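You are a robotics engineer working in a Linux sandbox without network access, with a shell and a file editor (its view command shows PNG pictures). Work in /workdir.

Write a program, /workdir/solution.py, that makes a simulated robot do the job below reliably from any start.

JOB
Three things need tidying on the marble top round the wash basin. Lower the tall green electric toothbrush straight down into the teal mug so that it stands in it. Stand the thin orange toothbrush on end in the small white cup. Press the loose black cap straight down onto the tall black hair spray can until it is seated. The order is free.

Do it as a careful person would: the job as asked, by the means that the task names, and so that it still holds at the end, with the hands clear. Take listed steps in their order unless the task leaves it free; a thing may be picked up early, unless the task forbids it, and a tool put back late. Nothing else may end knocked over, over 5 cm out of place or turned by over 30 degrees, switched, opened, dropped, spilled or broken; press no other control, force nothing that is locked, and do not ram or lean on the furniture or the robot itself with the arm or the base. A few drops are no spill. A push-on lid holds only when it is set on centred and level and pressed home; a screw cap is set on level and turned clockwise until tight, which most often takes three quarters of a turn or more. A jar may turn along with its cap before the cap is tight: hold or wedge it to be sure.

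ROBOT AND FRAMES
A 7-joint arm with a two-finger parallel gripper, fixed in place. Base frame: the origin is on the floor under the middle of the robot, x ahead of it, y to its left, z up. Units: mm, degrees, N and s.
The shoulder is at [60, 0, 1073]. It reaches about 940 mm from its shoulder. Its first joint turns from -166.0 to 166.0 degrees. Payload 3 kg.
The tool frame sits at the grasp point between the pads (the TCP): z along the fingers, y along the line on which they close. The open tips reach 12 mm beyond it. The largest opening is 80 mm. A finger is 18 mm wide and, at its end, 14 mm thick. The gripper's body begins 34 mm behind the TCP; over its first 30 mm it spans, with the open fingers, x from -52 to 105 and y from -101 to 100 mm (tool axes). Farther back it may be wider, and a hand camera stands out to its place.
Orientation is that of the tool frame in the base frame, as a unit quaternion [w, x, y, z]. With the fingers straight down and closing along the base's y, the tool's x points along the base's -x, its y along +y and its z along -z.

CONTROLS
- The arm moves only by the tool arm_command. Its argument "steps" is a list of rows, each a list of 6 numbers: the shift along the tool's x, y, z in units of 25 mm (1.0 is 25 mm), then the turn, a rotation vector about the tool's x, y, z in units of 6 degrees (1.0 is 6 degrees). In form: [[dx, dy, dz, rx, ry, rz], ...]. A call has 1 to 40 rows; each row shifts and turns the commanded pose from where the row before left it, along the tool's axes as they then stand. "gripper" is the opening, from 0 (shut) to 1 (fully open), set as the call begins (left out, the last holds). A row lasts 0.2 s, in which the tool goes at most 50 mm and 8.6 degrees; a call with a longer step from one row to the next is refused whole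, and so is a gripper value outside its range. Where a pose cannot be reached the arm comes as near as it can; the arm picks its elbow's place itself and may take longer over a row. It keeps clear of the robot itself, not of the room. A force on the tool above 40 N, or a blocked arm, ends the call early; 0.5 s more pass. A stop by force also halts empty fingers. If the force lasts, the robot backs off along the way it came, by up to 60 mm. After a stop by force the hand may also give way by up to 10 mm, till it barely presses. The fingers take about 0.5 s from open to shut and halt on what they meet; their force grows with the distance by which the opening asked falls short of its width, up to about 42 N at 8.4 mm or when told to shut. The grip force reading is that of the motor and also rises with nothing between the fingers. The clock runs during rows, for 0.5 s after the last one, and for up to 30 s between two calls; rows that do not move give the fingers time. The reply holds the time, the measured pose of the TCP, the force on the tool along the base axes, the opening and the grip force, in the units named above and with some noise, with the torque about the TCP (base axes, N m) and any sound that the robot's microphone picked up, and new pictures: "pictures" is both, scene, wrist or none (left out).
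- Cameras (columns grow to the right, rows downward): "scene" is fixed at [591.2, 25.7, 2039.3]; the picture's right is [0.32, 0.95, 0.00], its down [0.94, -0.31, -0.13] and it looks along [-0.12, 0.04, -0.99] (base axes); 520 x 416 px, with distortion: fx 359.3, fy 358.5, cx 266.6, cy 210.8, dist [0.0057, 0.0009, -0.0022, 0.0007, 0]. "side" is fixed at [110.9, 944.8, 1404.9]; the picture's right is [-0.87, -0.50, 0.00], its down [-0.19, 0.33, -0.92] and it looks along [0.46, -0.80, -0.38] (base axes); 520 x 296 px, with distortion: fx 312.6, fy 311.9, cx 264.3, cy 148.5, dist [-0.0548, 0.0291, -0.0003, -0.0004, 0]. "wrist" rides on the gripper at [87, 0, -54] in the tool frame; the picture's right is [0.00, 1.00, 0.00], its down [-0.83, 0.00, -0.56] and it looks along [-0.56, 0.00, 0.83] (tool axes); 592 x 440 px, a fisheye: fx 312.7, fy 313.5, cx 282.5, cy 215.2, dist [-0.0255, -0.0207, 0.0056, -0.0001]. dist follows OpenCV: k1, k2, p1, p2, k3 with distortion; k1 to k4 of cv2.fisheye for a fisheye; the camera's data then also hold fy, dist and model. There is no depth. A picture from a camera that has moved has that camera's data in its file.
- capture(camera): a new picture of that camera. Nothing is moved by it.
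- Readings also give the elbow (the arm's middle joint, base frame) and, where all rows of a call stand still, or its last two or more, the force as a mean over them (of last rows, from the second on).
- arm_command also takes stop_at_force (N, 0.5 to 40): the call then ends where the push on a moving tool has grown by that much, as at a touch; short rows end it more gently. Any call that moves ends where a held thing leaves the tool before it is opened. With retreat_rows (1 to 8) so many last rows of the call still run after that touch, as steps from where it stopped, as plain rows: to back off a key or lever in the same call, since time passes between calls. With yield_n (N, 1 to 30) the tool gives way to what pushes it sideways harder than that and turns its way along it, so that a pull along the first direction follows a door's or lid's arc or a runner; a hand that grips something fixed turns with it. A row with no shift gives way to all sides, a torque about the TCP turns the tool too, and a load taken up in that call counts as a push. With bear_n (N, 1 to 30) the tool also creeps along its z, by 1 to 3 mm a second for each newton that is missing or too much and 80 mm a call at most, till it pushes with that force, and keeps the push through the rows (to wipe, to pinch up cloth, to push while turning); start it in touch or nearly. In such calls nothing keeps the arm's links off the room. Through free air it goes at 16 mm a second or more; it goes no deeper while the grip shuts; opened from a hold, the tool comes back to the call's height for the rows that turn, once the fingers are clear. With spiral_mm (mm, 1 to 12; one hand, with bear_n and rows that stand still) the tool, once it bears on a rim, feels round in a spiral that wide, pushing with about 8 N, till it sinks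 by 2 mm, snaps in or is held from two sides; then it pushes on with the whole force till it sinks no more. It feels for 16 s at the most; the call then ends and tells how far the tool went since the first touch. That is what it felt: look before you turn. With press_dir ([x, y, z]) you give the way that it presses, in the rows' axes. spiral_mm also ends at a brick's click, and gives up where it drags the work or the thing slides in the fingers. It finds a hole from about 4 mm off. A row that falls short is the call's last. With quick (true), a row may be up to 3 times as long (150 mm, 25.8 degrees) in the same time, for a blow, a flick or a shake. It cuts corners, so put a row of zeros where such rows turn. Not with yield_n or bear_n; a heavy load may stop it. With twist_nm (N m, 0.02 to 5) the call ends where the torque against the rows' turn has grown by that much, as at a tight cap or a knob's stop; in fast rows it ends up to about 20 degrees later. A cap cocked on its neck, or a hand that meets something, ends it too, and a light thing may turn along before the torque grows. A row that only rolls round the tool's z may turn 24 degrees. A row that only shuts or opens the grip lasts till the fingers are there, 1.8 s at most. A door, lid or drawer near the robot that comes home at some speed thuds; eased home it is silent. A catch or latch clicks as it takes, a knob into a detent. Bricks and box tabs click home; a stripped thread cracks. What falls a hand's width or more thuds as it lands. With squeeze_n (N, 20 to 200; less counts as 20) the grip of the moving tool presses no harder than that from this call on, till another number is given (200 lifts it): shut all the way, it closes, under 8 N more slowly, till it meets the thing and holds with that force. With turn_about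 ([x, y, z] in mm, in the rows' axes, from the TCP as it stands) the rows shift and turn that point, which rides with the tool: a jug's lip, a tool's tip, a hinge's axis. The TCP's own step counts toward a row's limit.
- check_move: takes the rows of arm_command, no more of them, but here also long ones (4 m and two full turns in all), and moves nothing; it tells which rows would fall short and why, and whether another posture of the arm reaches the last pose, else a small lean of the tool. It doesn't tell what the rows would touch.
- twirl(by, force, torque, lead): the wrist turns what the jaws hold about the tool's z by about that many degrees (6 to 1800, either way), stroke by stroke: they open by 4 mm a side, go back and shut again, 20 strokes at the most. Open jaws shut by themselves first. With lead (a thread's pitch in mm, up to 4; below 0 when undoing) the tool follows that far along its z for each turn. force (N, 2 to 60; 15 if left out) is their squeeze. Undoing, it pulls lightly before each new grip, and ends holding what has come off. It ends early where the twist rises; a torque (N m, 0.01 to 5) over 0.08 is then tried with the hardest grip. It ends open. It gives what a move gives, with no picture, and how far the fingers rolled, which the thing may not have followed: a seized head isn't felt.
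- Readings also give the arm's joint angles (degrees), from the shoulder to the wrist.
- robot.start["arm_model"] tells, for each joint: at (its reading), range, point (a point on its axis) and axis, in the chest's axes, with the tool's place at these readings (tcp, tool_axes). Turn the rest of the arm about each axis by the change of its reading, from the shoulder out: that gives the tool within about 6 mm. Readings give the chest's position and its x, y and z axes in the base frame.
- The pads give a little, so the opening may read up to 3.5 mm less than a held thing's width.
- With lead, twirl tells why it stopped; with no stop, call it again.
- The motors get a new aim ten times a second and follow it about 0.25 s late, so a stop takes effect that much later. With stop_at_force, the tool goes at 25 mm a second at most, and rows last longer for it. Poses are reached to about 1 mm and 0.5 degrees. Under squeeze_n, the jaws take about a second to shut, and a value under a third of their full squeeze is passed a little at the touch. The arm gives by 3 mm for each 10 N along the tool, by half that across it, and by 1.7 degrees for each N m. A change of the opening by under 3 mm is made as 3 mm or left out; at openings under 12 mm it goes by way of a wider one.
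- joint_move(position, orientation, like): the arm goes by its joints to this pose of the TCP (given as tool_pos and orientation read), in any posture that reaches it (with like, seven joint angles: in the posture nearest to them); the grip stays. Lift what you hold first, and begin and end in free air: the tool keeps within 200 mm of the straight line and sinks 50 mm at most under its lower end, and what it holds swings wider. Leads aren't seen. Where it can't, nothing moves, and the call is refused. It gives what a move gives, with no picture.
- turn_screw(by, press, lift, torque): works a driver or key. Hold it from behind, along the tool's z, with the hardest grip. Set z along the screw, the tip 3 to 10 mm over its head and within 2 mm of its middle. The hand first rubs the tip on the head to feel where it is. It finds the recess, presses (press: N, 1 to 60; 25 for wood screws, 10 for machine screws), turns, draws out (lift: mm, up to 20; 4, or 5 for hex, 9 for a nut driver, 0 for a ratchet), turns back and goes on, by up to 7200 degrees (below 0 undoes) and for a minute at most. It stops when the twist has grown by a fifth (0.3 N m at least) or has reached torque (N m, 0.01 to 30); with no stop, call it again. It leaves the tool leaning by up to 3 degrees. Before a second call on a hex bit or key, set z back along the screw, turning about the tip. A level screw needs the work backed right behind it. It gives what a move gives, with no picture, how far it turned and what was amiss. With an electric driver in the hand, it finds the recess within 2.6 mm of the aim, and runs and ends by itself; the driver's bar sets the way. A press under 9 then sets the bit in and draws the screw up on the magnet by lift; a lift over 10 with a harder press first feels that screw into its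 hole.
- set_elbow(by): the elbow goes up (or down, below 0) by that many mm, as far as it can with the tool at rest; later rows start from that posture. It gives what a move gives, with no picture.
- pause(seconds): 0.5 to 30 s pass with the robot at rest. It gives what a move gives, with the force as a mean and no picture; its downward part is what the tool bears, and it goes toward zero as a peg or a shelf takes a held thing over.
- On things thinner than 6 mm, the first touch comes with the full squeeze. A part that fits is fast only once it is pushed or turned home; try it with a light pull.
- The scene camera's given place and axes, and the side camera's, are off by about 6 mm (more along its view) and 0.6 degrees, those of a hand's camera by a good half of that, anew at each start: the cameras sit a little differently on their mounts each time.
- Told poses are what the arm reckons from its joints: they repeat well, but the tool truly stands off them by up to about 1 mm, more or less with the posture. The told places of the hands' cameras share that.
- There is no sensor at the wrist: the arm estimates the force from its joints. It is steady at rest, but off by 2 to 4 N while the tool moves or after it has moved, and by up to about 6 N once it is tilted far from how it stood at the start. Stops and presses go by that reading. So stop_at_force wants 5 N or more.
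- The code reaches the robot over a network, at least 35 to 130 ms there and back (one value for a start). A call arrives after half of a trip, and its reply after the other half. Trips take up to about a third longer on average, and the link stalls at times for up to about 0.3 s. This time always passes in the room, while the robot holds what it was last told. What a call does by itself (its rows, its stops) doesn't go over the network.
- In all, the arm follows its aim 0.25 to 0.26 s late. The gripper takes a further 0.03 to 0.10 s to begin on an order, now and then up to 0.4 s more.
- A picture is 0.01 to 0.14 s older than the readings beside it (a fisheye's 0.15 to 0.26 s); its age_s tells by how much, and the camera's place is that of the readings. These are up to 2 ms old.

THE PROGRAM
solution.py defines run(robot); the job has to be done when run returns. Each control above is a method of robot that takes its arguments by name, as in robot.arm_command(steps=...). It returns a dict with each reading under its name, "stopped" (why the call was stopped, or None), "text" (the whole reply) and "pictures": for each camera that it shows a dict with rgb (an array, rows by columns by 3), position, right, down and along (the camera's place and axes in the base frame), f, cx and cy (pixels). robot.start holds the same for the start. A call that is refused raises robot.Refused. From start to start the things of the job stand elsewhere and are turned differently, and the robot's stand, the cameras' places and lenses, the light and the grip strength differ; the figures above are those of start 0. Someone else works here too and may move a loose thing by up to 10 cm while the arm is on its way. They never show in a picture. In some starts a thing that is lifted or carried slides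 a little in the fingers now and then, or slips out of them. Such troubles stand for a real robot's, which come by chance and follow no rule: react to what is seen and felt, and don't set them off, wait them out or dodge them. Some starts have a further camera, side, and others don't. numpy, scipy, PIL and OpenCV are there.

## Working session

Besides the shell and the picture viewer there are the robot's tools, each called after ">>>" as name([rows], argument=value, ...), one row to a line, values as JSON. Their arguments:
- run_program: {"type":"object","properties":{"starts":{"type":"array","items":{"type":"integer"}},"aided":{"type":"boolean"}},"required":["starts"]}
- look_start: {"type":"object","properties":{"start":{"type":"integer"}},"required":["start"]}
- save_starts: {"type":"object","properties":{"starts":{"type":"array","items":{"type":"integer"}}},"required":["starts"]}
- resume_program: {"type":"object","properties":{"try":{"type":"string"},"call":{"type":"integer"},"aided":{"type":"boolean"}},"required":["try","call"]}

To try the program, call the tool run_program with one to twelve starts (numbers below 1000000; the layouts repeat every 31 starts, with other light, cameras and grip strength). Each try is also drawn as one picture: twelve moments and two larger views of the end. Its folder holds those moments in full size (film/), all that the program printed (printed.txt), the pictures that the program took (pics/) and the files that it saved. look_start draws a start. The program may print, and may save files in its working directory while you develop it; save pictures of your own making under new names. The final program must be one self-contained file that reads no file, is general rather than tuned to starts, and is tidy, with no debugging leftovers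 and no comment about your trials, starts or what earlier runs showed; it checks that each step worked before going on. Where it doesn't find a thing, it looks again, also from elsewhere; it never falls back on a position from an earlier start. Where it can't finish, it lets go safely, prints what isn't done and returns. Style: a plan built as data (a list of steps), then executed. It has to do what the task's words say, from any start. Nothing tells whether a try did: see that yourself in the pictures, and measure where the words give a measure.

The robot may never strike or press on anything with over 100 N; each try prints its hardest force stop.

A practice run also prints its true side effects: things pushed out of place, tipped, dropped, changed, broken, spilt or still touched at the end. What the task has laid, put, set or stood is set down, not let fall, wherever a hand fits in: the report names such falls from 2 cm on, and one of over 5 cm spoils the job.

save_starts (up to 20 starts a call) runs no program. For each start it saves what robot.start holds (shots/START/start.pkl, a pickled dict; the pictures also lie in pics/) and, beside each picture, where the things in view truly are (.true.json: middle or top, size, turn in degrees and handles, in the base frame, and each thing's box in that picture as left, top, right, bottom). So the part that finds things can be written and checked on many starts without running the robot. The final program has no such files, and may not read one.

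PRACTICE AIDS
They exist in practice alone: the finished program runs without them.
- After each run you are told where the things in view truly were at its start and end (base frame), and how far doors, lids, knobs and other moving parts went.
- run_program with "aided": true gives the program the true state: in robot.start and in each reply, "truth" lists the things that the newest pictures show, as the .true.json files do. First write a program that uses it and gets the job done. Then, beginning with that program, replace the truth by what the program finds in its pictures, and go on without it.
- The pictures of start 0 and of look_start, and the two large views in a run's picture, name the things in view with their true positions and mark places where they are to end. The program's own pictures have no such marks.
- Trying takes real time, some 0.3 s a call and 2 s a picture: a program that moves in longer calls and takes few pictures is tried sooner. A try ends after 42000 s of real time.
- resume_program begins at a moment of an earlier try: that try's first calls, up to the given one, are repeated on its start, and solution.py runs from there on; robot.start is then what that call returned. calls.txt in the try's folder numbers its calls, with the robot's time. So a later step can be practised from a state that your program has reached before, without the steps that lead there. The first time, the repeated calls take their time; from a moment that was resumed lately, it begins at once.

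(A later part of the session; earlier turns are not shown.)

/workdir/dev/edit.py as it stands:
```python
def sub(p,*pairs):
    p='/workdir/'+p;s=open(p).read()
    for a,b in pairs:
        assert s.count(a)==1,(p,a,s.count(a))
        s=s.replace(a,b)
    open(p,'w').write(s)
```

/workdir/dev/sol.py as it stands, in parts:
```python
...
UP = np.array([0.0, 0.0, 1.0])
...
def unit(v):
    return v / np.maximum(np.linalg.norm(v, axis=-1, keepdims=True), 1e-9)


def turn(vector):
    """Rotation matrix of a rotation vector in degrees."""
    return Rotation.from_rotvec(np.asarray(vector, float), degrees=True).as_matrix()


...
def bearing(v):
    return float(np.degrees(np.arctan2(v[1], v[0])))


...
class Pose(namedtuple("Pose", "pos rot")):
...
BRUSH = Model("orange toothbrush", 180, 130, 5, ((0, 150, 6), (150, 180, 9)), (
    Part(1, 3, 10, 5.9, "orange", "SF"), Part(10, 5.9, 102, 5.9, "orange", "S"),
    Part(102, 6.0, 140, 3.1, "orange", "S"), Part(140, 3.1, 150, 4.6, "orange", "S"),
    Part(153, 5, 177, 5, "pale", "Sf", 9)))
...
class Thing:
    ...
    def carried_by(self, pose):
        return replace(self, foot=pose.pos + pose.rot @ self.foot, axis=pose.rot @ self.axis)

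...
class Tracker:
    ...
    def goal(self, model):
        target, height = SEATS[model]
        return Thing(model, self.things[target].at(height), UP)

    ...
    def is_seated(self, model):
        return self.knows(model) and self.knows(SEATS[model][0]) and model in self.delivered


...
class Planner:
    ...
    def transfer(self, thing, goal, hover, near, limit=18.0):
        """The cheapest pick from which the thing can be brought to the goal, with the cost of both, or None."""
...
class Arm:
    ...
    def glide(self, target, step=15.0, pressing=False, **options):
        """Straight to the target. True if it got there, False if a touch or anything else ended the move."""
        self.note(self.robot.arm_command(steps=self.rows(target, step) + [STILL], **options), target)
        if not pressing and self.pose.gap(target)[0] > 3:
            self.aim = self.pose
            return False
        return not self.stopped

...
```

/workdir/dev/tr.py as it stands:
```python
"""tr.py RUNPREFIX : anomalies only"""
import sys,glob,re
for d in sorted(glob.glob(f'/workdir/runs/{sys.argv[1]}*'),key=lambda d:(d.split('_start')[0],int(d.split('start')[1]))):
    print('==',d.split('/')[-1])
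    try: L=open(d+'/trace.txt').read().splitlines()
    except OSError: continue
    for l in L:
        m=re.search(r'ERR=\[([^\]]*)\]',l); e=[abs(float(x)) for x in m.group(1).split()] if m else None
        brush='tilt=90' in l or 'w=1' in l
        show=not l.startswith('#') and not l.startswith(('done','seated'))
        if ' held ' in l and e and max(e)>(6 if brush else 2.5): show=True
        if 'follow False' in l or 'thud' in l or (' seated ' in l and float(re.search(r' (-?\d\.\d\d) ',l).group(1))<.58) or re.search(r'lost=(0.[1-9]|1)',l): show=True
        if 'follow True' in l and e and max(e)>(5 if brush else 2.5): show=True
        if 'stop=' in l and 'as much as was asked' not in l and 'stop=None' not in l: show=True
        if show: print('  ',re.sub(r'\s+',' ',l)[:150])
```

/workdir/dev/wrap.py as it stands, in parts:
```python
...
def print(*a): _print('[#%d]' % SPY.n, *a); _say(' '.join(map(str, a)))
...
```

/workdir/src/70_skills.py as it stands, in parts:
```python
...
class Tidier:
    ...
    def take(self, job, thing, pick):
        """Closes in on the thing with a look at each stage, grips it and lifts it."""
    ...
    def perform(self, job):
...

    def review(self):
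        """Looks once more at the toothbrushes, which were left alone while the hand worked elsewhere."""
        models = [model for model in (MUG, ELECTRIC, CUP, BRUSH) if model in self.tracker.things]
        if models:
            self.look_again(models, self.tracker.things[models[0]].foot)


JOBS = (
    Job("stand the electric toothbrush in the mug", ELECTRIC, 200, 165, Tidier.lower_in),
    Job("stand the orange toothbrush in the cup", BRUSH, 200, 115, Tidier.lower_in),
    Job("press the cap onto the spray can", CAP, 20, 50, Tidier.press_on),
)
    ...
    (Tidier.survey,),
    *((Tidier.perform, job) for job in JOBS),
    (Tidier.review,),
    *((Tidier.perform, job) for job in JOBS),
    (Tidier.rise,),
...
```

>>> run_program(starts=[0,2,4,6,17,18,23,24], aided=true)

```text
start 0: the program ran to its end; ended at 290 s after 145 calls; force stops 0; side effects: none; picture: runs/022_start0/film.png
truly, at the start (base frame, mm): electric toothbrush middle [458.0, 577.0, 989.0], turned 78.0 degrees; toothbrush middle [470.0, 420.0, 889.0], turned -8.0 degrees; rinsing cup top [580.0, 487.0, 884.0], turned 180.0 degrees; hair spray can middle [723.0, -241.0, 979.0], turned 90.0 degrees
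truly, at the end (base frame, mm): electric toothbrush middle [679.0, 479.0, 993.0], turned 40.0 degrees; toothbrush middle [555.0, 498.0, 966.0], turned 165.0 degrees; rinsing cup top [581.0, 487.0, 884.0], turned -180.0 degrees; hair spray can middle [723.0, -241.0, 979.0], turned 90.0 degrees; electric toothbrush button middle [690.0, 467.0, 984.0], slid to -0.0 (shut 0.0, open 2.0); rinsing cup middle [581.0, 487.0, 915.0], turned -180.0 degrees; basin tap lever middle [666.0, 95.0, 957.0], turned to -0.0 degrees (shut 0.0, open 28.0); tooth mug middle [680.0, 482.0, 928.0], turned 180.0 degrees
truly, parts that move: shower gel flip cap turns from 0 (shut) to 130 (open) degrees: -0 at the start, -0 to -0 on the way, -0 at the end; soap dispenser pump slides from 0 (shut) to 14 (open) mm: -0 at the start, -0 to -0 on the way, -0 at the end; shampoo flip cap turns from 0 (shut) to 130 (open) degrees: -0 at the start, -0 to -0 on the way, -0 at the end; basin tap lever turns from 0 (shut) to 28 (open) degrees: -0 at the start, -0 to -0 on the way, -0 at the end; shower wall-side door turns from 0 (shut) to 36 (open) degrees: 31 at the start, 31 to 31 on the way, 31 at the end; electric toothbrush button slides from 0 (shut) to 2 (open) mm: -0 at the start, -0 to -0 on the way, -0 at the end; extractor fan switch turns from -7 (shut) to 7 (open) degrees: -7 at the start, -7 to -7 on the way, -7 at the end; vanity first door turns from 0 (shut) to 88 (open) degrees: 0 at the start, 0 to 0 on the way, 0 at the end
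[#66] FORCED DROP at [ -6. 260. 138.]
[#70] stand the orange toothbrush in the cup: the orange toothbrush slipped out of the fingers
[#145] done: stand the electric toothbrush in the mug
[#145] done: stand the orange toothbrush in the cup
cpu 36 s

start 2: the program ran to its end; ended at 319 s after 165 calls; force stops 0; side effects: none; picture: runs/022_start2/film.png
truly, at the start (base frame, mm): electric toothbrush middle [673.0, 620.0, 989.0], turned -146.0 degrees; tooth mug top [680.0, 523.0, 884.0], turned 180.0 degrees; toothbrush middle [496.0, 464.0, 889.0], turned 0.0 degrees; rinsing cup top [580.0, 528.0, 884.0], turned 180.0 degrees; hair spray can middle [717.0, -205.0, 979.0], turned 4.0 degrees; rinsing cup middle [580.0, 528.0, 915.0], turned 180.0 degrees; basin tap lever middle [666.0, 145.0, 957.0], turned to -0.0 degrees (shut 0.0, open 28.0)
truly, at the end (base frame, mm): electric toothbrush middle [679.0, 525.0, 993.0], turned -168.0 degrees; toothbrush middle [568.0, 528.0, 974.0], turned 160.0 degrees; rinsing cup top [580.0, 528.0, 884.0], turned 180.0 degrees; hair spray can middle [717.0, -205.0, 979.0], turned 4.0 degrees; electric toothbrush button middle [676.0, 541.0, 984.0], slid to -0.0 (shut 0.0, open 2.0); rinsing cup middle [580.0, 528.0, 915.0], turned 180.0 degrees; basin tap lever middle [666.0, 145.0, 957.0], turned to -0.0 degrees (shut 0.0, open 28.0); tooth mug middle [680.0, 523.0, 928.0], turned -180.0 degrees
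truly, parts that move: basin tap lever turns from 0 (shut) to 28 (open) degrees: -0 at the start, -0 to -0 on the way, -0 at the end; soap dispenser pump slides from 0 (shut) to 14 (open) mm: -0 at the start, -0 to -0 on the way, -0 at the end; shower gel flip cap turns from 0 (shut) to 130 (open) degrees: -0 at the start, -0 to -0 on the way, -0 at the end; shampoo flip cap turns from 0 (shut) to 130 (open) degrees: -0 at the start, -0 to -0 on the way, -0 at the end; shower wall-side door turns from 0 (shut) to 36 (open) degrees: 31 at the start, 31 to 31 on the way, 31 at the end; electric toothbrush button slides from 0 (shut) to 2 (open) mm: -0 at the start, -0 to -0 on the way, -0 at the end; vanity first door turns from 0 (shut) to 88 (open) degrees: 0 at the start, 0 to 0 on the way, 0 at the end; vanity second door turns from 0 (shut) to 88 (open) degrees: 0 at the start, 0 to 0 on the way, 0 at the end
[#69] FORCED DROP at [-33. 269. 123.]
[#73] stand the orange toothbrush in the cup: the orange toothbrush slipped out of the fingers
[#94] stand the orange toothbrush in the cup: the orange toothbrush lies otherwise than it seemed
[#123] stand the orange toothbrush in the cup: the orange toothbrush lies otherwise than it seemed
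[#165] done: stand the electric toothbrush in the mug
[#165] done: stand the orange toothbrush in the cup
cpu 44 s

start 4: the program ran to its end; ended at 393 s after 198 calls; force stops 0; side effects: none; picture: runs/022_start4/film.png
truly, at the start (base frame, mm): electric toothbrush middle [437.0, 510.0, 989.0], turned -52.0 degrees; tooth mug top [680.0, 539.0, 884.0], turned 180.0 degrees; toothbrush middle [704.0, 414.0, 889.0], turned -135.0 degrees; rinsing cup top [580.0, 544.0, 884.0], turned 180.0 degrees; hair spray can middle [691.0, -151.0, 979.0], turned 61.0 degrees; electric toothbrush button middle [424.0, 500.0, 980.0], slid to -0.0 (shut 0.0, open 2.0)
truly, at the end (base frame, mm): electric toothbrush middle [681.0, 538.0, 993.0], turned -90.0 degrees; tooth mug top [680.0, 539.0, 884.0], turned 180.0 degrees; toothbrush middle [570.0, 542.0, 974.0], turned -154.0 degrees; rinsing cup top [580.0, 544.0, 884.0], turned 180.0 degrees; hair spray can middle [691.0, -151.0, 979.0], turned 61.0 degrees; basin tap lever middle [666.0, 95.0, 957.0], turned to -0.0 degrees (shut 0.0, open 28.0); electric toothbrush button middle [665.0, 538.0, 984.0], slid to -0.0 (shut 0.0, open 2.0); rinsing cup middle [580.0, 544.0, 915.0], turned 180.0 degrees; tooth mug middle [680.0, 539.0, 928.0], turned 180.0 degrees; soap dispenser pump middle [739.0, -43.0, 1057.0], slid to -0.0 (shut 0.0, open 14.0)
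truly, parts that move: electric toothbrush button slides from 0 (shut) to 2 (open) mm: -0 at the start, -0 to -0 on the way, -0 at the end; shower gel flip cap turns from 0 (shut) to 130 (open) degrees: -0 at the start, -0 to -0 on the way, -0 at the end; soap dispenser pump slides from 0 (shut) to 14 (open) mm: -0 at the start, -0 to -0 on the way, -0 at the end; shampoo flip cap turns from 0 (shut) to 130 (open) degrees: -0 at the start, -0 to -0 on the way, -0 at the end; basin tap lever turns from 0 (shut) to 28 (open) degrees: -0 at the start, -0 to -0 on the way, -0 at the end; shower wall-side door turns from 0 (shut) to 36 (open) degrees: 31 at the start, 31 to 31 on the way, 31 at the end; vanity centre door turns from 0 (shut) to 88 (open) degrees: 0 at the start, 0 to 0 on the way, 0 at the end; vanity second door turns from 0 (shut) to 88 (open) degrees: 0 at the start, 0 to 0 on the way, 0 at the end
[#62] stand the orange toothbrush in the cup: the orange toothbrush is no longer where it was
[#119] FORCED DROP at [ 52. 247. 159.]
[#123] stand the orange toothbrush in the cup: the orange toothbrush slipped out of the fingers
[#198] done: stand the electric toothbrush in the mug
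[#198] done: stand the orange toothbrush in the cup
cpu 46 s

start 6: the program ran to its end; ended at 557 s after 284 calls; force stops 0; side effects: none; picture: runs/022_start6/film.png
truly, at the start (base frame, mm): electric toothbrush middle [488.0, 551.0, 989.0], turned 106.0 degrees; tooth mug top [680.0, 591.0, 884.0], turned 180.0 degrees; toothbrush middle [534.0, 462.0, 889.0], turned 9.0 degrees; rinsing cup top [580.0, 596.0, 884.0], turned -180.0 degrees; hair spray can middle [750.0, -139.0, 979.0], turned -135.0 degrees; basin tap lever middle [666.0, 145.0, 957.0], turned to -0.0 degrees (shut 0.0, open 28.0)
truly, at the end (base frame, mm): electric toothbrush middle [679.0, 592.0, 993.0], turned 114.0 degrees; tooth mug top [680.0, 591.0, 884.0], turned 180.0 degrees; toothbrush middle [570.0, 592.0, 974.0], turned 180.0 degrees; rinsing cup top [580.0, 596.0, 884.0], turned 180.0 degrees; hair spray can middle [750.0, -139.0, 979.0], turned -135.0 degrees; basin tap lever middle [666.0, 145.0, 957.0], turned to -0.0 degrees (shut 0.0, open 28.0); rinsing cup middle [580.0, 596.0, 915.0], turned 180.0 degrees; tooth mug middle [680.0, 591.0, 928.0], turned 180.0 degrees; soap dispenser pump middle [739.0, 9.0, 1057.0], slid to -0.0 (shut 0.0, open 14.0)
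truly, parts that move: basin tap lever turns from 0 (shut) to 28 (open) degrees: -0 at the start, -0 to -0 on the way, -0 at the end; shower gel flip cap turns from 0 (shut) to 130 (open) degrees: -0 at the start, -0 to -0 on the way, -0 at the end; soap dispenser pump slides from 0 (shut) to 14 (open) mm: -0 at the start, -0 to -0 on the way, -0 at the end; shampoo flip cap turns from 0 (shut) to 130 (open) degrees: -0 at the start, -0 to -0 on the way, -0 at the end; shower wall-side door turns from 0 (shut) to 36 (open) degrees: 31 at the start, 31 to 31 on the way, 31 at the end; electric toothbrush button slides from 0 (shut) to 2 (open) mm: -0 at the start, -0 to -0 on the way, -0 at the end; vanity first door turns from 0 (shut) to 88 (open) degrees: 0 at the start, 0 to 0 on the way, 0 at the end; vanity second door turns from 0 (shut) to 88 (open) degrees: 0 at the start, 0 to 0 on the way, 0 at the end
[#30] stand the electric toothbrush in the mug: the electric toothbrush has shifted in the fingers
[#63] stand the electric toothbrush in the mug: the electric toothbrush has shifted in the fingers
[#127] stand the orange toothbrush in the cup: the orange toothbrush is no longer where it was
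[#204] FORCED DROP at [ 13. 290. 174.]
[#208] stand the orange toothbrush in the cup: the orange toothbrush slipped out of the fingers
[#284] done: stand the electric toothbrush in the mug
[#284] done: stand the orange toothbrush in the cup
cpu 75 s

start 17: the program ran to its end; ended at 334 s after 172 calls; force stops 0; side effects: none; picture: runs/022_start17/film.png
truly, at the start (base frame, mm): electric toothbrush middle [441.0, 622.0, 989.0], turned -84.0 degrees; tooth mug top [680.0, 592.0, 884.0], turned 180.0 degrees; toothbrush middle [531.0, 533.0, 889.0], turned 177.0 degrees; rinsing cup top [580.0, 597.0, 884.0], turned 180.0 degrees; hair spray can middle [683.0, -129.0, 979.0], turned -88.0 degrees; soap dispenser pump middle [739.0, 10.0, 1057.0], slid to -0.0 (shut 0.0, open 14.0); basin tap lever middle [667.0, 195.0, 957.0], turned to -0.0 degrees (shut 0.0, open 28.0); shower gel flip cap middle [624.0, -233.0, 1068.0], turned to -0.0 degrees (shut 0.0, open 130.0); hair spray can cap middle [580.0, -133.0, 900.0], turned 180.0 degrees
truly, at the end (base frame, mm): electric toothbrush middle [682.0, 590.0, 993.0], turned -122.0 degrees; tooth mug top [680.0, 592.0, 884.0], turned 180.0 degrees; toothbrush middle [566.0, 592.0, 974.0], turned -170.0 degrees; rinsing cup top [580.0, 597.0, 884.0], turned 180.0 degrees; hair spray can middle [683.0, -129.0, 979.0], turned -88.0 degrees; electric toothbrush button middle [668.0, 599.0, 984.0], slid to -0.0 (shut 0.0, open 2.0); rinsing cup middle [580.0, 597.0, 915.0], turned 180.0 degrees; basin tap lever middle [667.0, 195.0, 957.0], turned to -0.0 degrees (shut 0.0, open 28.0); tooth mug middle [680.0, 592.0, 928.0], turned 180.0 degrees
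truly, parts that move: soap dispenser pump slides from 0 (shut) to 14 (open) mm: -0 at the start, -0 to -0 on the way, -0 at the end; basin tap lever turns from 0 (shut) to 28 (open) degrees: -0 at the start, -0 to -0 on the way, -0 at the end; shower gel flip cap turns from 0 (shut) to 130 (open) degrees: -0 at the start, -0 to -0 on the way, -0 at the end; shampoo flip cap turns from 0 (shut) to 130 (open) degrees: -0 at the start, -0 to -0 on the way, -0 at the end; shower wall-side door turns from 0 (shut) to 36 (open) degrees: 31 at the start, 31 to 31 on the way, 31 at the end; electric toothbrush button slides from 0 (shut) to 2 (open) mm: -0 at the start, -0 to -0 on the way, -0 at the end; vanity first door turns from 0 (shut) to 88 (open) degrees: 0 at the start, 0 to 0 on the way, 0 at the end
[#64] stand the orange toothbrush in the cup: the orange toothbrush is no longer where it was
[#115] FORCED DROP at [ 29. 323. 110.]
[#119] stand the orange toothbrush in the cup: the orange toothbrush slipped out of the fingers
[#172] done: stand the electric toothbrush in the mug
[#172] done: stand the orange toothbrush in the cup
cpu 38 s

start 18: the program ran to its end; ended at 250 s after 132 calls; force stops 0; side effects: none; picture: runs/022_start18/film.png
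truly, at the start (base frame, mm): electric toothbrush middle [453.0, 577.0, 989.0], turned -61.0 degrees; tooth mug top [680.0, 583.0, 884.0], turned 180.0 degrees; toothbrush middle [462.0, 473.0, 889.0], turned 13.0 degrees; rinsing cup top [580.0, 588.0, 884.0], turned 180.0 degrees; hair spray can middle [723.0, -299.0, 979.0], turned 92.0 degrees; electric toothbrush button middle [439.0, 569.0, 980.0], slid to -0.0 (shut 0.0, open 2.0)
truly, at the end (base frame, mm): electric toothbrush middle [679.0, 588.0, 993.0], turned -61.0 degrees; tooth mug top [680.0, 583.0, 884.0], turned 180.0 degrees; toothbrush middle [568.0, 590.0, 974.0], turned 90.0 degrees; rinsing cup top [580.0, 588.0, 884.0], turned 180.0 degrees; hair spray can middle [723.0, -299.0, 979.0], turned 92.0 degrees; basin tap lever middle [666.0, 145.0, 957.0], turned to -0.0 degrees (shut 0.0, open 28.0); electric toothbrush button middle [665.0, 580.0, 984.0], slid to -0.0 (shut 0.0, open 2.0); rinsing cup middle [580.0, 588.0, 915.0], turned 180.0 degrees; tooth mug middle [680.0, 583.0, 928.0], turned 180.0 degrees; soap dispenser pump middle [739.0, 1.0, 1057.0], slid to -0.0 (shut 0.0, open 14.0)
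truly, parts that move: electric toothbrush button slides from 0 (shut) to 2 (open) mm: -0 at the start, -0 to -0 on the way, -0 at the end; basin tap lever turns from 0 (shut) to 28 (open) degrees: -0 at the start, -0 to -0 on the way, -0 at the end; shower gel flip cap turns from 0 (shut) to 130 (open) degrees: -0 at the start, -0 to -0 on the way, -0 at the end; soap dispenser pump slides from 0 (shut) to 14 (open) mm: -0 at the start, -0 to -0 on the way, -0 at the end; shampoo flip cap turns from 0 (shut) to 130 (open) degrees: -0 at the start, -0 to -0 on the way, -0 at the end; shower wall-side door turns from 0 (shut) to 36 (open) degrees: 31 at the start, 31 to 31 on the way, 31 at the end; vanity first door turns from 0 (shut) to 88 (open) degrees: 0 at the start, 0 to 0 on the way, 0 at the end; vanity second door turns from 0 (shut) to 88 (open) degrees: 0 at the start, 0 to 0 on the way, 0 at the end
[#74] FORCED DROP at [  5. 357. 218.]
[#78] stand the orange toothbrush in the cup: the orange toothbrush slipped out of the fingers
[#132] done: stand the electric toothbrush in the mug
[#132] done: stand the orange toothbrush in the cup
cpu 29 s

start 23: the program ran to its end; ended at 237 s after 119 calls; force stops 0; side effects: guest brush on the floor; rinse cup was pushed out of place; picture: runs/022_start23/film.png
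truly, at the start (base frame, mm): electric toothbrush middle [557.0, 510.0, 989.0], turned 124.0 degrees; toothbrush middle [595.0, 605.0, 889.0], turned -174.0 degrees; rinsing cup top [630.0, 538.0, 884.0], turned 180.0 degrees; hair spray can middle [727.0, -145.0, 979.0], turned -94.0 degrees
truly, at the end (base frame, mm): electric toothbrush middle [730.0, 533.0, 993.0], turned 135.0 degrees; tooth mug top [730.0, 533.0, 884.0], turned 180.0 degrees; toothbrush middle [403.0, 330.0, 9.0], turned -55.0 degrees; hair spray can middle [727.0, -145.0, 979.0], turned -94.0 degrees; shower gel flip cap middle [674.0, -292.0, 1068.0], turned to -0.0 degrees (shut 0.0, open 130.0); soap dispenser pump middle [789.0, -49.0, 1057.0], slid to -0.0 (shut 0.0, open 14.0); hair spray can cap middle [630.0, -192.0, 900.0], turned 180.0 degrees; shampoo flip cap middle [778.0, -264.0, 1038.0], turned to -0.0 degrees (shut 0.0, open 130.0); shower gel bottle middle [674.0, -292.0, 970.0], turned -168.0 degrees; soap dispenser middle [798.0, -54.0, 956.0], turned -120.0 degrees; mini rose water bottle cap middle [815.0, -130.0, 957.0], turned -110.0 degrees; shampoo bottle middle [778.0, -264.0, 955.0], turned -160.0 degrees; basin tap lever middle [716.0, 145.0, 957.0], turned to -0.0 degrees (shut 0.0, open 28.0); mini rose water bottle middle [815.0, -130.0, 920.0], turned -110.0 degrees; shower wall-side door middle [610.0, -436.0, 1017.0], turned to 31.0 degrees (shut 0.0, open 36.0)
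truly, parts that move: shower gel flip cap turns from 0 (shut) to 130 (open) degrees: -0 at the start, -0 to -0 on the way, -0 at the end; soap dispenser pump slides from 0 (shut) to 14 (open) mm: -0 at the start, -0 to -0 on the way, -0 at the end; shampoo flip cap turns from 0 (shut) to 130 (open) degrees: -0 at the start, -0 to -0 on the way, -0 at the end; basin tap lever turns from 0 (shut) to 28 (open) degrees: -0 at the start, -0 to -0 on the way, -0 at the end; shower wall-side door turns from 0 (shut) to 36 (open) degrees: 31 at the start, 31 to 31 on the way, 31 at the end; electric toothbrush button slides from 0 (shut) to 2 (open) mm: -0 at the start, -0 to -0 on the way, -0 at the end; vanity first door turns from 0 (shut) to 88 (open) degrees: 0 at the start, 0 to 0 on the way, 0 at the end
[#73] FORCED DROP at [ 54. 389. 306.]
[#77] stand the orange toothbrush in the cup: the orange toothbrush slipped out of the fingers
[#119] stand the orange toothbrush in the cup: the orange toothbrush is nowhere to be seen
[#119] done: stand the electric toothbrush in the mug
[#119] NOT done: stand the orange toothbrush in the cup
cpu 49 s

start 24: the program ran to its end; ended at 370 s after 164 calls; force stops 0; side effects: none; picture: runs/022_start24/film.png
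truly, at the start (base frame, mm): electric toothbrush middle [501.0, 554.0, 989.0], turned 49.0 degrees; tooth mug top [680.0, 537.0, 884.0], turned 180.0 degrees; toothbrush middle [464.0, 459.0, 889.0], turned -173.0 degrees; rinsing cup top [580.0, 542.0, 884.0], turned 180.0 degrees; hair spray can middle [663.0, -143.0, 979.0], turned -117.0 degrees; soap dispenser pump middle [739.0, -45.0, 1057.0], slid to -0.0 (shut 0.0, open 14.0); basin tap lever middle [666.0, 145.0, 957.0], turned to -0.0 degrees (shut 0.0, open 28.0); soap dispenser middle [748.0, -50.0, 956.0], turned -120.0 degrees; shower gel flip cap middle [624.0, -288.0, 1068.0], turned to -0.0 degrees (shut 0.0, open 130.0); hair spray can cap middle [580.0, -188.0, 900.0], turned 180.0 degrees; mini rose water bottle cap middle [765.0, -126.0, 957.0], turned -110.0 degrees
truly, at the end (base frame, mm): electric toothbrush middle [681.0, 535.0, 993.0], turned 49.0 degrees; tooth mug top [680.0, 537.0, 884.0], turned 180.0 degrees; toothbrush middle [572.0, 538.0, 974.0], turned -10.0 degrees; rinsing cup top [580.0, 542.0, 884.0], turned 180.0 degrees; hair spray can middle [663.0, -143.0, 979.0], turned -117.0 degrees; rinsing cup middle [580.0, 542.0, 915.0], turned 180.0 degrees; basin tap lever middle [666.0, 145.0, 957.0], turned to -0.0 degrees (shut 0.0, open 28.0); tooth mug middle [680.0, 537.0, 928.0], turned 180.0 degrees
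truly, parts that move: soap dispenser pump slides from 0 (shut) to 14 (open) mm: -0 at the start, -0 to -0 on the way, -0 at the end; basin tap lever turns from 0 (shut) to 28 (open) degrees: -0 at the start, -0 to -0 on the way, -0 at the end; shower gel flip cap turns from 0 (shut) to 130 (open) degrees: -0 at the start, -0 to -0 on the way, -0 at the end; shampoo flip cap turns from 0 (shut) to 130 (open) degrees: -0 at the start, -0 to -0 on the way, -0 at the end; shower wall-side door turns from 0 (shut) to 36 (open) degrees: 31 at the start, 31 to 31 on the way, 31 at the end; electric toothbrush button slides from 0 (shut) to 2 (open) mm: -0 at the start, -0 to -0 on the way, -0 at the end; vanity first door turns from 0 (shut) to 88 (open) degrees: 0 at the start, 0 to 0 on the way, 0 at the end; vanity second door turns from 0 (shut) to 88 (open) degrees: 0 at the start, 0 to 0 on the way, 0 at the end
[#73] FORCED DROP at [-38. 298. 133.]
[#77] stand the orange toothbrush in the cup: the orange toothbrush slipped out of the fingers
[#97] stand the orange toothbrush in the cup: something is in the hand's way
[#104] stand the orange toothbrush in the cup: something is in the hand's way
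[#164] done: stand the electric toothbrush in the mug
[#164] done: stand the orange toothbrush in the cup
cpu 88 s
```

```bash
cd /workdir && cat > dev/ends.py <<'E'
import sys,glob,pickle,numpy as np
for d in sorted(sum((glob.glob(f'/workdir/runs/{p}*') for p in sys.argv[1:]),[])):
    try: log=pickle.load(open(d+'/log.pkl','rb'))
    except OSError: continue
    T={}
    for n,k,o in log:
        for t in o.get('truth') or []: T[t['name']]=t
    if 'toothbrush' in T and 'rinsing cup' in T:
        b,c=T['toothbrush'],T['rinsing cup'];c=np.array(c.get('centre',c.get('top')))
        print(d.split('/')[-1],(np.array(b['centre'])-c)[:2].round(),b['centre'][2],b.get('tilt'),b.get('yaw'),end=' | ')
E
python dev/ends.py 013 014 017 021 022; echo; python dev/tr.py 022 | cut -c1-140
```

```text
013_start10 [-12.  -1.] 974.0 90 -90.0 | 013_start11 [-11.  -1.] 974.0 90 -170.0 | 013_start4 [-31.   0.] 962.0 120 -180.0 | 013_start5 [-10.   3.] 974.0 90 170.0 | 013_start6 [-12.   1.] 974.0 90 -141.0 | 013_start7 [-5.  8.] 974.0 90 120.0 | 013_start8 [24. -7.] 966.0 59 -15.0 | 013_start9 [-10.  -2.] 974.0 90 -80.0 | 014_start11 [-7. -1.] 974.0 90 -170.0 | 014_start12 [-13.  -2.] 974.0 90 180.0 | 014_start13 [-13.   0.] 974.0 90 -76.0 | 014_start14 [-12.  -1.] 974.0 90 -149.0 | 014_start15 [-14.   1.] 974.0 90 89.0 | 014_start16 [-10.   4.] 974.0 90 -120.0 | 014_start17 [-12.  -3.] 974.0 90 10.0 | 014_start8 [-56. -74.] 970.0 90 -154.0 | 017_start15 [-30.  -3.] 963.0 119 180.0 | 017_start18 [-11.   0.] 974.0 90 -81.0 | 017_start19 [-8. -1.] 974.0 90 -79.0 | 017_start20 [-12.   0.] 974.0 90 -127.0 | 017_start21 [-10.   2.] 974.0 90 80.0 | 017_start22 [33.  1.] 964.0 121 -178.0 | 017_start23 [35. 62.] 889.0 0 -173.0 | 017_start8 [-9.  1.] 974.0 90 122.0 | 021_start19 [-11.   0.] 974.0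 90 -35.0 | 021_start24 [-14.   1.] 974.0 90 80.0 | 021_start25 [-12.   3.] 974.0 90 -100.0 | 021_start26 [-13.  -1.] 974.0 90 -103.0 | 021_start27 [-6.  6.] 974.0 90 -134.0 | 021_start28 [-8. -1.] 974.0 90 -7.0 | 021_start29 [-15.  -3.] 974.0 90 161.0 | 021_start30 [-11.  -1.] 974.0 90 -174.0 | 022_start0 [-26.  11.] 966.0 90 165.0 | 022_start17 [-14.  -5.] 974.0 90 -170.0 | 022_start18 [-12.   2.] 974.0 90 90.0 | 022_start2 [-12.   0.] 974.0 90 160.0 | 022_start23 [-244. -193.] 9.0 0 -55.0 | 022_start24 [-8. -4.] 974.0 90 -10.0 | 022_start4 [-10.  -2.] 974.0 90 -154.0 | 022_start6 [-10.  -4.] 974.0 90 180.0 | 
== 022_start0
   FORCED DROP at [ -6. 260. 138.]
   stand the orange toothbrush in the cup: the orange toothbrush slipped out of the fingers
== 022_start2
   FORCED DROP at [-33. 269. 123.]
   stand the orange toothbrush in the cup: the orange toothbrush slipped out of the fingers
   stand the orange toothbrush in the cup: the orange toothbrush lies otherwise than it seemed
   stand the orange toothbrush in the cup: the orange toothbrush lies otherwise than it seemed
== 022_start4
   #61 follow False toothbrush c=[703.2 413.5 885. ] tilt=90 b=-135 ERR=[ 11.2 -52.5 -4. ] truetilt=0 [0.02 0.69]
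   stand the orange toothbrush in the cup: the orange toothbrush is no longer where it was
   FORCED DROP at [ 52. 247. 159.]
   stand the orange toothbrush in the cup: the orange toothbrush slipped out of the fingers
   #139 follow True toothbrush c=[473.1 59.3 768.2] tilt=98 b=72 ERR=[ 0.1 2.3 -2.8] truetilt=10 [0.75 1. ]
   #141 follow True toothbrush c=[472.9 58.3 767.8] tilt=98 b=73 ERR=[-0.1 1.3 -3.2] truetilt=10 [0.72 1. ]
   #143 follow True toothbrush c=[470.5 55.9 765.9] tilt=98 b=73 ERR=[-2.5 -1.1 -5.1] truetilt=10 [0.83 0.96]
   #161 follow True toothbrush c=[470. 48.4 764.8] tilt=100 b=73 ERR=[-1. 0.4 -6.2] truetilt=8 [0.92 1. ]
   #163 follow True toothbrush c=[469.8 48.3 765.6] tilt=100 b=73 ERR=[-1.2 0.3 -5.4] truetilt=8 [0.93 1. ]
   #165 follow True toothbrush c=[469.7 48.5 766.6] tilt=99 b=73 ERR=[-1.3 0.5 -4.4] truetilt=8 [0.86 0.67]
== 022_start6
   #30 held s=122.2 slant=80.3 w=7.1 lost=0.14/3366 toothbrush c=[ 487.7 550.3 1059.4] tilt=0 b=18 ERR=[-0.3 0.3 57.4] truetilt=0
   stand the electric toothbrush in the mug: the electric toothbrush has shifted in the fingers
   #31 held s=122.2 slant=80.3 w=7.1 lost=0.14/3366 toothbrush c=[ 487.7 550.3 1059.4] tilt=0 b=18 ERR=[-0.3 0.3 57.4] truetilt=0
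   #63 held s=120.9 slant=79.9 w=7.6 lost=0.11/4182 toothbrush c=[ 487.3 550.2 1058.9] tilt=0 b=-90 ERR=[-0.7 0.2 44.9] truetilt=1
   stand the electric toothbrush in the mug: the electric toothbrush has shifted in the fingers
   #64 held s=120.9 slant=79.9 w=7.6 lost=0.11/4182 toothbrush c=[ 487.3 550.2 1058.9] tilt=0 b=-90 ERR=[-0.7 0.2 44.9] truetilt=1
   #126 follow False toothbrush c=[534.2 462.6 885. ] tilt=90 b=9 ERR=[-88.8 -13.4 -4. ] truetilt=0 [0.11 0.98]
   stand the orange toothbrush in the cup: the orange toothbrush is no longer where it was
   FORCED DROP at [ 13. 290. 174.]
   #205 arm_command stop=None heard=thud F=[0.7, 1.7, -2.1] at [512.9, 449.3, 1062.3] w=26.2
   stand the orange toothbrush in the cup: the orange toothbrush slipped out of the fingers
   #226 follow True toothbrush c=[604.1 518.3 885. ] tilt=90 b=7 ERR=[-1.9 5.3 -1. ] truetilt=90 [0.81 1. ]
   #228 follow True toothbrush c=[602.7 518.9 885. ] tilt=90 b=6 ERR=[-3.3 5.9 -1. ] truetilt=90 [0.86 1. ]
   #230 follow True toothbrush c=[601.8 520. 885. ] tilt=90 b=6 ERR=[-4.2 7. -1. ] truetilt=90 [0.89 1. ]
== 022_start17
   #36 held s=121.8 slant=80.1 w=25.5 lost=0.02/3791 toothbrush c=[ 680.9 590. 1094.4] tilt=0 b=-143 ERR=[-0.1 0. 3.4] truetilt=0
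   #63 follow False toothbrush c=[529.3 532.3 885. ] tilt=90 b=177 ERR=[-63.7 42.3 -4. ] truetilt=0 [-0. 0.69]
   stand the orange toothbrush in the cup: the orange toothbrush is no longer where it was
   FORCED DROP at [ 29. 323. 110.]
   #116 arm_command stop=None heard=thud F=[0.3, 0.1, -1.8] at [516.7, 526.8, 1000.6] w=25.9
   stand the orange toothbrush in the cup: the orange toothbrush slipped out of the fingers
== 022_start18
   FORCED DROP at [ 5. 357. 218.]
   #75 arm_command stop=None heard=thud F=[1.8, -3.7, 0.7] at [500.7, 512.5, 1116.1] w=26.0
   stand the orange toothbrush in the cup: the orange toothbrush slipped out of the fingers
== 022_start23
   FORCED DROP at [ 54. 389. 306.]
   #74 arm_command stop=None heard=thud F=[-0.2, -2.0, -1.1] at [592.5, 522.7, 1198.9] w=26.0
   stand the orange toothbrush in the cup: the orange toothbrush slipped out of the fingers
   #86 seated orange toothbrush 0.39 toothbrush c=[620.6 517.2 964.6] tilt=25 b=-106 ERR=[217.6 187.2 955.6] truetilt=0
   #92 seated orange toothbrush 0.27 toothbrush c=[620.8 517.5 964.5] tilt=25 b=-106 ERR=[217.8 187.5 955.5] truetilt=0
   #92 seated orange toothbrush 0.33 toothbrush c=[621. 516.6 964.5] tilt=27 b=-103 ERR=[218. 186.6 955.5] truetilt=0
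   #96 seated orange toothbrush 0.25 toothbrush c=[608.3 535.1 968.5] tilt=20 b=-134 ERR=[205.3 205.1 959.5] truetilt=0
   #96 seated orange toothbrush 0.34 toothbrush c=[616. 534.3 968.7] tilt=21 b=-154 ERR=[213. 204.3 959.7] truetilt=0
   #103 seated orange toothbrush 0.22 toothbrush c=[608.3 534.8 968.6] tilt=21 b=-135 ERR=[205.3 204.8 959.6] truetilt=0
   #103 seated orange toothbrush 0.31 toothbrush c=[616. 534.4 968.7] tilt=21 b=-154 ERR=[213. 204.4 959.7] truetilt=0
   #108 seated orange toothbrush 0.22 toothbrush c=[608.3 534.8 968.6] tilt=21 b=-135 ERR=[205.3 204.8 959.6] truetilt=0
   #108 seated orange toothbrush 0.31 toothbrush c=[605.3 539. 964.7] tilt=25 b=-171 ERR=[202.3 209. 955.7] truetilt=0
   #112 seated orange toothbrush 0.22 toothbrush c=[608.3 534.8 968.6] tilt=21 b=-135 ERR=[205.3 204.8 959.6] truetilt=0
   #112 seated orange toothbrush 0.15 toothbrush c=[630.7 539.2 974. ] tilt=0 b=0 ERR=[227.7 209.2 965. ] truetilt=0
   #115 seated orange toothbrush 0.22 toothbrush c=[608.3 534.8 968.6] tilt=21 b=-135 ERR=[205.3 204.8 959.6] truetilt=0
   #115 seated orange toothbrush 0.15 toothbrush c=[630.7 539.2 974. ] tilt=0 b=0 ERR=[227.7 209.2 965. ] truetilt=0
   #119 seated orange toothbrush 0.22 toothbrush c=[608.3 534.8 968.6] tilt=21 b=-135 ERR=[205.3 204.8 959.6] truetilt=0
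   #119 seated orange toothbrush 0.15 toothbrush c=[630.7 539.2 974. ] tilt=0 b=0 ERR=[227.7 209.2 965. ] truetilt=0
   stand the orange toothbrush in the cup: the orange toothbrush is nowhere to be seen
   NOT done: stand the orange toothbrush in the cup
== 022_start24
   FORCED DROP at [-38. 298. 133.]
   stand the orange toothbrush in the cup: the orange toothbrush slipped out of the fingers
   #93 follow True toothbrush c=[459.3 403.6 900.4] tilt=97 b=-140 ERR=[-18.7 -20.4 1.4] truetilt=90 [0.6 1. ]
   #95 follow True toothbrush c=[459.5 403.9 901. ] tilt=97 b=-140 ERR=[-18.5 -20.1 2. ] truetilt=90 [0.24 0.67]
   stand the orange toothbrush in the cup: something is in the hand's way
   #100 follow True toothbrush c=[459. 403.7 900.2] tilt=97 b=-140 ERR=[-19. -20.3 1.2] truetilt=90 [0.53 1. ]
   #102 follow True toothbrush c=[460.7 406.3 892.4] tilt=100 b=-140 ERR=[-17.3 -17.7 -6.6] truetilt=90 [0.57 0.95]
   stand the orange toothbrush in the cup: something is in the hand's way
   #107 follow True toothbrush c=[461.5 405.4 892.4] tilt=100 b=-139 ERR=[-16.5 -18.6 -6.6] truetilt=90 [0.79 0.75]
   #109 follow True toothbrush c=[460.9 404.7 892.9] tilt=100 b=-139 ERR=[-17.1 -19.3 -6.1] truetilt=90 [0.82 0.6 ]
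   #111 follow True toothbrush c=[460.8 404.7 892.8] tilt=100 b=-139 ERR=[-17.2 -19.3 -6.2] truetilt=90 [0.79 0.52]
   #131 follow True toothbrush c=[588. 349.5 900.2] tilt=91 b=-138 ERR=[ 0. -5.5 1.2] truetilt=90 [0.57 0.96]
   #133 follow True toothbrush c=[587.9 349.5 900.1] tilt=91 b=-138 ERR=[-0.1 -5.5 1.1] truetilt=90 [0.38 0.68]
   #135 follow True toothbrush c=[587.9 349.6 898.1] tilt=92 b=-138 ERR=[-0.1 -5.4 -0.9] truetilt=90 [0.27 0.55]
   #139 held s=106.8 slant=71.3 w=9.4 lost=0.01/4555 toothbrush c=[588.4 348.6 968.8] tilt=92 b=-138 ERR=[ 0.4 -6.4 -1.2] truetilt=90
```

```bash
cd /workdir && cat > tmp/e4.py <<'E'
import sys,glob,pickle,numpy as np
for d in sys.argv[1:]:
    log=pickle.load(open(f'/workdir/runs/{d}/log.pkl','rb'));print(d);last=None
    for n,k,o in log:
        for t in o.get('truth') or []:
            if t['name']=='toothbrush' and t['centre'][2]>950 and o.get('pictures'):
                s=(t['centre'],t.get('tilt'),t.get('yaw'))
                if s!=last: print('  ',k.get('n'),o['tool_pos'],o['grip_width'],{a:b for a,b in t.items() if a not in('name','box','size')})
                last=s
E
python tmp/e4.py 017_start15 017_start22 022_start0 021_start24 | cut -c1-220; grep -h "seated orange" runs/017_start15/trace.txt runs/017_start22/trace.txt runs/022_start0/trace.txt runs/021_start*/trace.txt | cut -c1-140
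```

```text
017_start15
   113 [502.2, 387.0, 965.4] 12.2 {'centre': [497.0, 386.0, 959.0], 'yaw': 12.0, 'tilt': 0, 'foot_top_z': [950.0, 968.0]}
   118 [544.4, 395.5, 1099.0] 12.0 {'centre': [551.0, 395.0, 1092.0], 'yaw': 16.0, 'tilt': 89, 'foot_top_z': [1001.0, 1182.0]}
   120 [570.2, 501.5, 1092.8] 12.0 {'centre': [578.0, 502.0, 1085.0], 'yaw': 17.0, 'tilt': 89, 'foot_top_z': [995.0, 1175.0]}
   122 [570.4, 501.4, 1054.4] 12.0 {'centre': [578.0, 501.0, 1047.0], 'yaw': 18.0, 'tilt': 89, 'foot_top_z': [957.0, 1137.0]}
   135 [524.6, 305.3, 1180.1] 79.8 {'centre': [551.0, 497.0, 963.0], 'yaw': 180.0, 'tilt': 119, 'foot_top_z': [880.0, 1046.0]}
017_start22
   112 [656.2, 495.1, 964.6] 12.1 {'centre': [642.0, 510.0, 959.0], 'yaw': -47.0, 'tilt': 0, 'foot_top_z': [950.0, 968.0]}
   117 [521.7, 536.8, 1111.2] 12.1 {'centre': [530.0, 537.0, 1091.0], 'yaw': 178.0, 'tilt': 92, 'foot_top_z': [1000.0, 1181.0]}
   144 [487.0, 582.0, 965.0] 12.1 {'centre': [451.0, 583.0, 951.0], 'yaw': 179.0, 'tilt': 180, 'foot_top_z': [942.0, 960.0]}
   149 [521.9, 536.7, 1099.7] 11.9 {'centre': [537.0, 537.0, 1062.0], 'yaw': -11.0, 'tilt': 88, 'foot_top_z': [972.0, 1153.0]}
   151 [572.9, 642.1, 1094.2] 11.9 {'centre': [588.0, 642.0, 1057.0], 'yaw': -1.0, 'tilt': 88, 'foot_top_z': [967.0, 1147.0]}
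   153 [573.9, 642.5, 1055.5] 11.9 {'centre': [589.0, 642.0, 1018.0], 'yaw': -1.0, 'tilt': 88, 'foot_top_z': [928.0, 1108.0]}
   165 [527.0, 455.6, 1180.2] 80.1 {'centre': [612.0, 641.0, 964.0], 'yaw': -178.0, 'tilt': 121, 'foot_top_z': [882.0, 1046.0]}
022_start0
   65 [475.0, 419.6, 965.0] 12.0 {'centre': [470.0, 421.0, 959.0], 'yaw': -8.0, 'tilt': 0, 'foot_top_z': [950.0, 968.0]}
   120 [466.5, 512.4, 963.1] 9.0 {'centre': [468.0, 517.0, 956.0], 'yaw': -55.0, 'tilt': 90, 'foot_top_z': [950.0, 963.0]}
   124 [479.3, 397.6, 1098.8] 9.0 {'centre': [487.0, 400.0, 1096.0], 'yaw': 142.0, 'tilt': 90, 'foot_top_z': [1006.0, 1186.0]}
   126 [571.5, 487.9, 1093.8] 9.0 {'centre': [579.0, 491.0, 1091.0], 'yaw': -7.0, 'tilt': 90, 'foot_top_z': [1001.0, 1181.0]}
   128 [571.7, 487.7, 1055.0] 9.0 {'centre': [579.0, 491.0, 1052.0], 'yaw': -7.0, 'tilt': 90, 'foot_top_z': [962.0, 1142.0]}
   139 [523.7, 353.5, 1180.1] 80.0 {'centre': [555.0, 498.0, 966.0], 'yaw': 165.0, 'tilt': 90, 'foot_top_z': [884.0, 1047.0]}
021_start24
   72 [444.9, 455.7, 964.4] 12.2 {'centre': [464.0, 458.0, 959.0], 'yaw': -173.0, 'tilt': 0, 'foot_top_z': [950.0, 968.0]}
   77 [503.1, 447.5, 1112.0] 12.2 {'centre': [508.0, 447.0, 1092.0], 'yaw': 122.0, 'tilt': 90, 'foot_top_z': [1002.0, 1182.0]}
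   79 [570.2, 541.5, 1107.3] 12.2 {'centre': [574.0, 541.0, 1087.0], 'yaw': 92.0, 'tilt': 90, 'foot_top_z': [997.0, 1177.0]}
   81 [569.6, 541.7, 1068.1] 12.2 {'centre': [574.0, 541.0, 1048.0], 'yaw': 94.0, 'tilt': 90, 'foot_top_z': [958.0, 1138.0]}
   92 [523.7, 403.4, 1180.5] 79.9 {'centre': [566.0, 543.0, 974.0], 'yaw': 80.0, 'tilt': 90, 'foot_top_z': [884.0, 1064.0]}
#141 seated orange toothbrush 0.65 toothbrush c=[554.5 496.9 964. ] tilt=28 b=-167 ERR=[ 3.5 -0.1  1. ] truetilt=119
#194 seated orange toothbrush 0.65 toothbrush c=[554.4 496.  964.1] tilt=28 b=-167 ERR=[ 3.4 -1.   1.1] truetilt=119
#171 seated orange toothbrush 0.68 toothbrush c=[604.7 639.8 964.5] tilt=25 b=-15 ERR=[-7.3 -1.2  0.5] truetilt=121
#223 seated orange toothbrush 0.69 toothbrush c=[603.5 638.7 964.4] tilt=24 b=-16 ERR=[-8.5 -2.3  0.4] truetilt=121
#145 seated orange toothbrush 0.66 toothbrush c=[555.1 489.7 966.1] tilt=29 b=167 ERR=[ 0.1 -8.3  0.1] truetilt=90
#141 seated orange toothbrush 0.76 toothbrush c=[577.8 583.9 973.8] tilt=12 b=114 ERR=[ 8.8 -1.1 -0.2] truetilt=90
#228 seated orange toothbrush 0.74 toothbrush c=[577.5 583.6 973.9] tilt=12 b=114 ERR=[ 8.5 -1.4 -0.1] truetilt=90
#98 seated orange toothbrush 0.66 toothbrush c=[574.9 543.5 972. ] tilt=12 b=124 ERR=[ 8.9  0.5 -2. ] truetilt=90
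#150 seated orange toothbrush 0.67 toothbrush c=[572.8 541.5 972.5] tilt=12 b=113 ERR=[ 6.8 -1.5 -1.5] truetilt=90
#168 seated orange toothbrush 0.66 toothbrush c=[619.5 482.  974.1] tilt=0 b=42 ERR=[ 1.5 -3.   0.1] truetilt=90
#220 seated orange toothbrush 0.65 toothbrush c=[622.6 484.2 973.1] tilt=10 b=89 ERR=[ 4.6 -0.8 -0.9] truetilt=90
#118 seated orange toothbrush 0.66 toothbrush c=[574.  494.4 971.8] tilt=11 b=127 ERR=[ 7.   1.4 -2.2] truetilt=90
#167 seated orange toothbrush 0.68 toothbrush c=[574.  494.1 971.8] tilt=11 b=127 ERR=[ 7.   1.1 -2.2] truetilt=90
#128 seated orange toothbrush 0.74 toothbrush c=[779.6 -39.9 973.5] tilt=9 b=80 ERR=[ 6.6 -4.9 -0.5] truetilt=90
#177 seated orange toothbrush 0.74 toothbrush c=[780.8 -41.1 973.6] tilt=10 b=84 ERR=[ 7.8 -6.1 -0.4] truetilt=90
#122 seated orange toothbrush 0.70 toothbrush c=[630.9 582.1 973.6] tilt=8 b=129 ERR=[ 8.9  2.1 -0.4] truetilt=90
#171 seated orange toothbrush 0.70 toothbrush c=[627.5 579.4 973.5] tilt=9 b=106 ERR=[ 5.5 -0.6 -0.5] truetilt=90
#127 seated orange toothbrush 0.66 toothbrush c=[620.  522.1 973.3] tilt=9 b=95 ERR=[ 5.  -1.9 -0.7] truetilt=90
#178 seated orange toothbrush 0.66 toothbrush c=[620.1 523.2 973.1] tilt=8 b=86 ERR=[ 5.1 -0.8 -0.9] truetilt=90
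#125 seated orange toothbrush 0.69 toothbrush c=[575.9 530.5 973.4] tilt=9 b=116 ERR=[ 6.9 -0.5 -0.6] truetilt=90
#174 seated orange toothbrush 0.69 toothbrush c=[576.  530.5 973.5] tilt=9 b=114 ERR=[ 7.  -0.5 -0.5] truetilt=90
```

```bash
cd /workdir
python - <<'E'
import sys; sys.path.insert(0,'dev')
from edit import sub
sub('src/70_skills.py',
('''    def review(self):''','''    def straighten(self, job):
        """A toothbrush that has tipped across its vessel is stood up anew, provided it is easy to take."""
        tracker = self.tracker
        for _ in range(2):
            thing = tracker.things.get(job.item)
            if not tracker.is_seated(job.item) or thing.tilt < 19:
                break
            if self.planner.transfer(thing, tracker.goal(job.item), job.hover, self.arm.q, 9):
                tracker.delivered.discard(job.item)
                self.perform(job)

    def review(self):'''),
('''    *((Tidier.perform, job) for job in JOBS),
    (Tidier.review,),''','''    *((Tidier.perform, job) for job in JOBS),
    (Tidier.straighten, JOBS[1]),
    (Tidier.review,),'''))
E
cat > dev/x4.py <<'E'
_let_go, _run0 = Tidier.let_go, _run
def _tipper(self, opening):
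    if self.hold.model is BRUSH and not hasattr(self, 'tipped'):
        self.tipped = True; arm = self.arm
        r = np.random.default_rng(int(abs(arm.eye.mount_error).sum() * 1e6))
        foot = self.hold.thing.carried_by(arm.pose).foot
        back = unit(arm.aim.rot[:, 2] * [1, 1, 0]); way = turn(UP * r.uniform(-110, 110)) @ back
        rot = turn(np.cross(UP, way) * 9)
        arm.glide(Pose(foot + rot @ (arm.aim.pos - foot) + UP, rot @ arm.aim.rot), 3)
        print('FORCED TIP', bearing(way))
    return _let_go(self, opening)
Tidier.let_go = _tipper
PLAN = [(Tidier.survey,), (Tidier.perform, JOBS[0]), (Tidier.perform, JOBS[1]), (Tidier.straighten, JOBS[1]), (Tidier.rise,)]
E
./build.sh dev/x4.py; cat build.sh; cat dev/carry.py
```

```text
#!/bin/bash
cd /workdir
python3 - "$1" <<'P'
import glob,sys
s='\n\n\n'.join(open(f).read().strip('\n') for f in sorted(glob.glob('src/*.py')))+'\n'
open('dev/sol.py','w').write(s)
if sys.argv[1]: s+='\n\n'+open('dev/wrap.py').read()+('' if sys.argv[1]=='dev' else open(sys.argv[1]).read())
open('solution.py','w').write(s)
P
"""carry.py PREFIX: where loads travel"""
import sys,glob; sys.path.insert(0,'/workdir/dev')
from show import *
tot={}
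for d in sorted(sum((glob.glob(f'/workdir/runs/{p}*') for p in sys.argv[1:]),[])):
    log=pickle.load(open(d+'/log.pkl','rb'));S={s[0]:s for s in pickle.load(open(d+'/state.pkl','rb'))};van=Vanity(*S[max(S)][5]);ch=Chain(log[0][2]);hold=None;prev=log[0][2];out={}
    for n,k,o in log[1:]:
        if hold and k.get('gripper',0)>0: hold=None
        if hold and n=='joint_move':
            m=hold.model;a,b=np.array(prev['joint angles']),np.array(o['joint angles']);dt=(o['time_s']-prev['time_s'])/8
            for s in np.linspace(0,1,8):
                p=van.local(hold.carried_by(ch.pose(a+s*(b-a))).at(m.height*.45))
                z='floor' if van.edge_margin(p)<0 else 'bowl' if van.surface(p)<0 else 'marble'
                e=out.setdefault(m.name[:6],{});e[z]=e.get(z,0)+dt;e['top']=max(e.get('top',0),p[2])
        if k['n'] in S: hold=S[k['n']][2] and Thing(BYNAME[S[k['n']][2][0]],*S[k['n']][2][1:]) or (hold if hold and not S[k['n']][2] and False else None)
        prev=o
    print(d.split('/')[-1],{k:{z:round(x) for z,x in e.items()} for k,e in out.items()})
```

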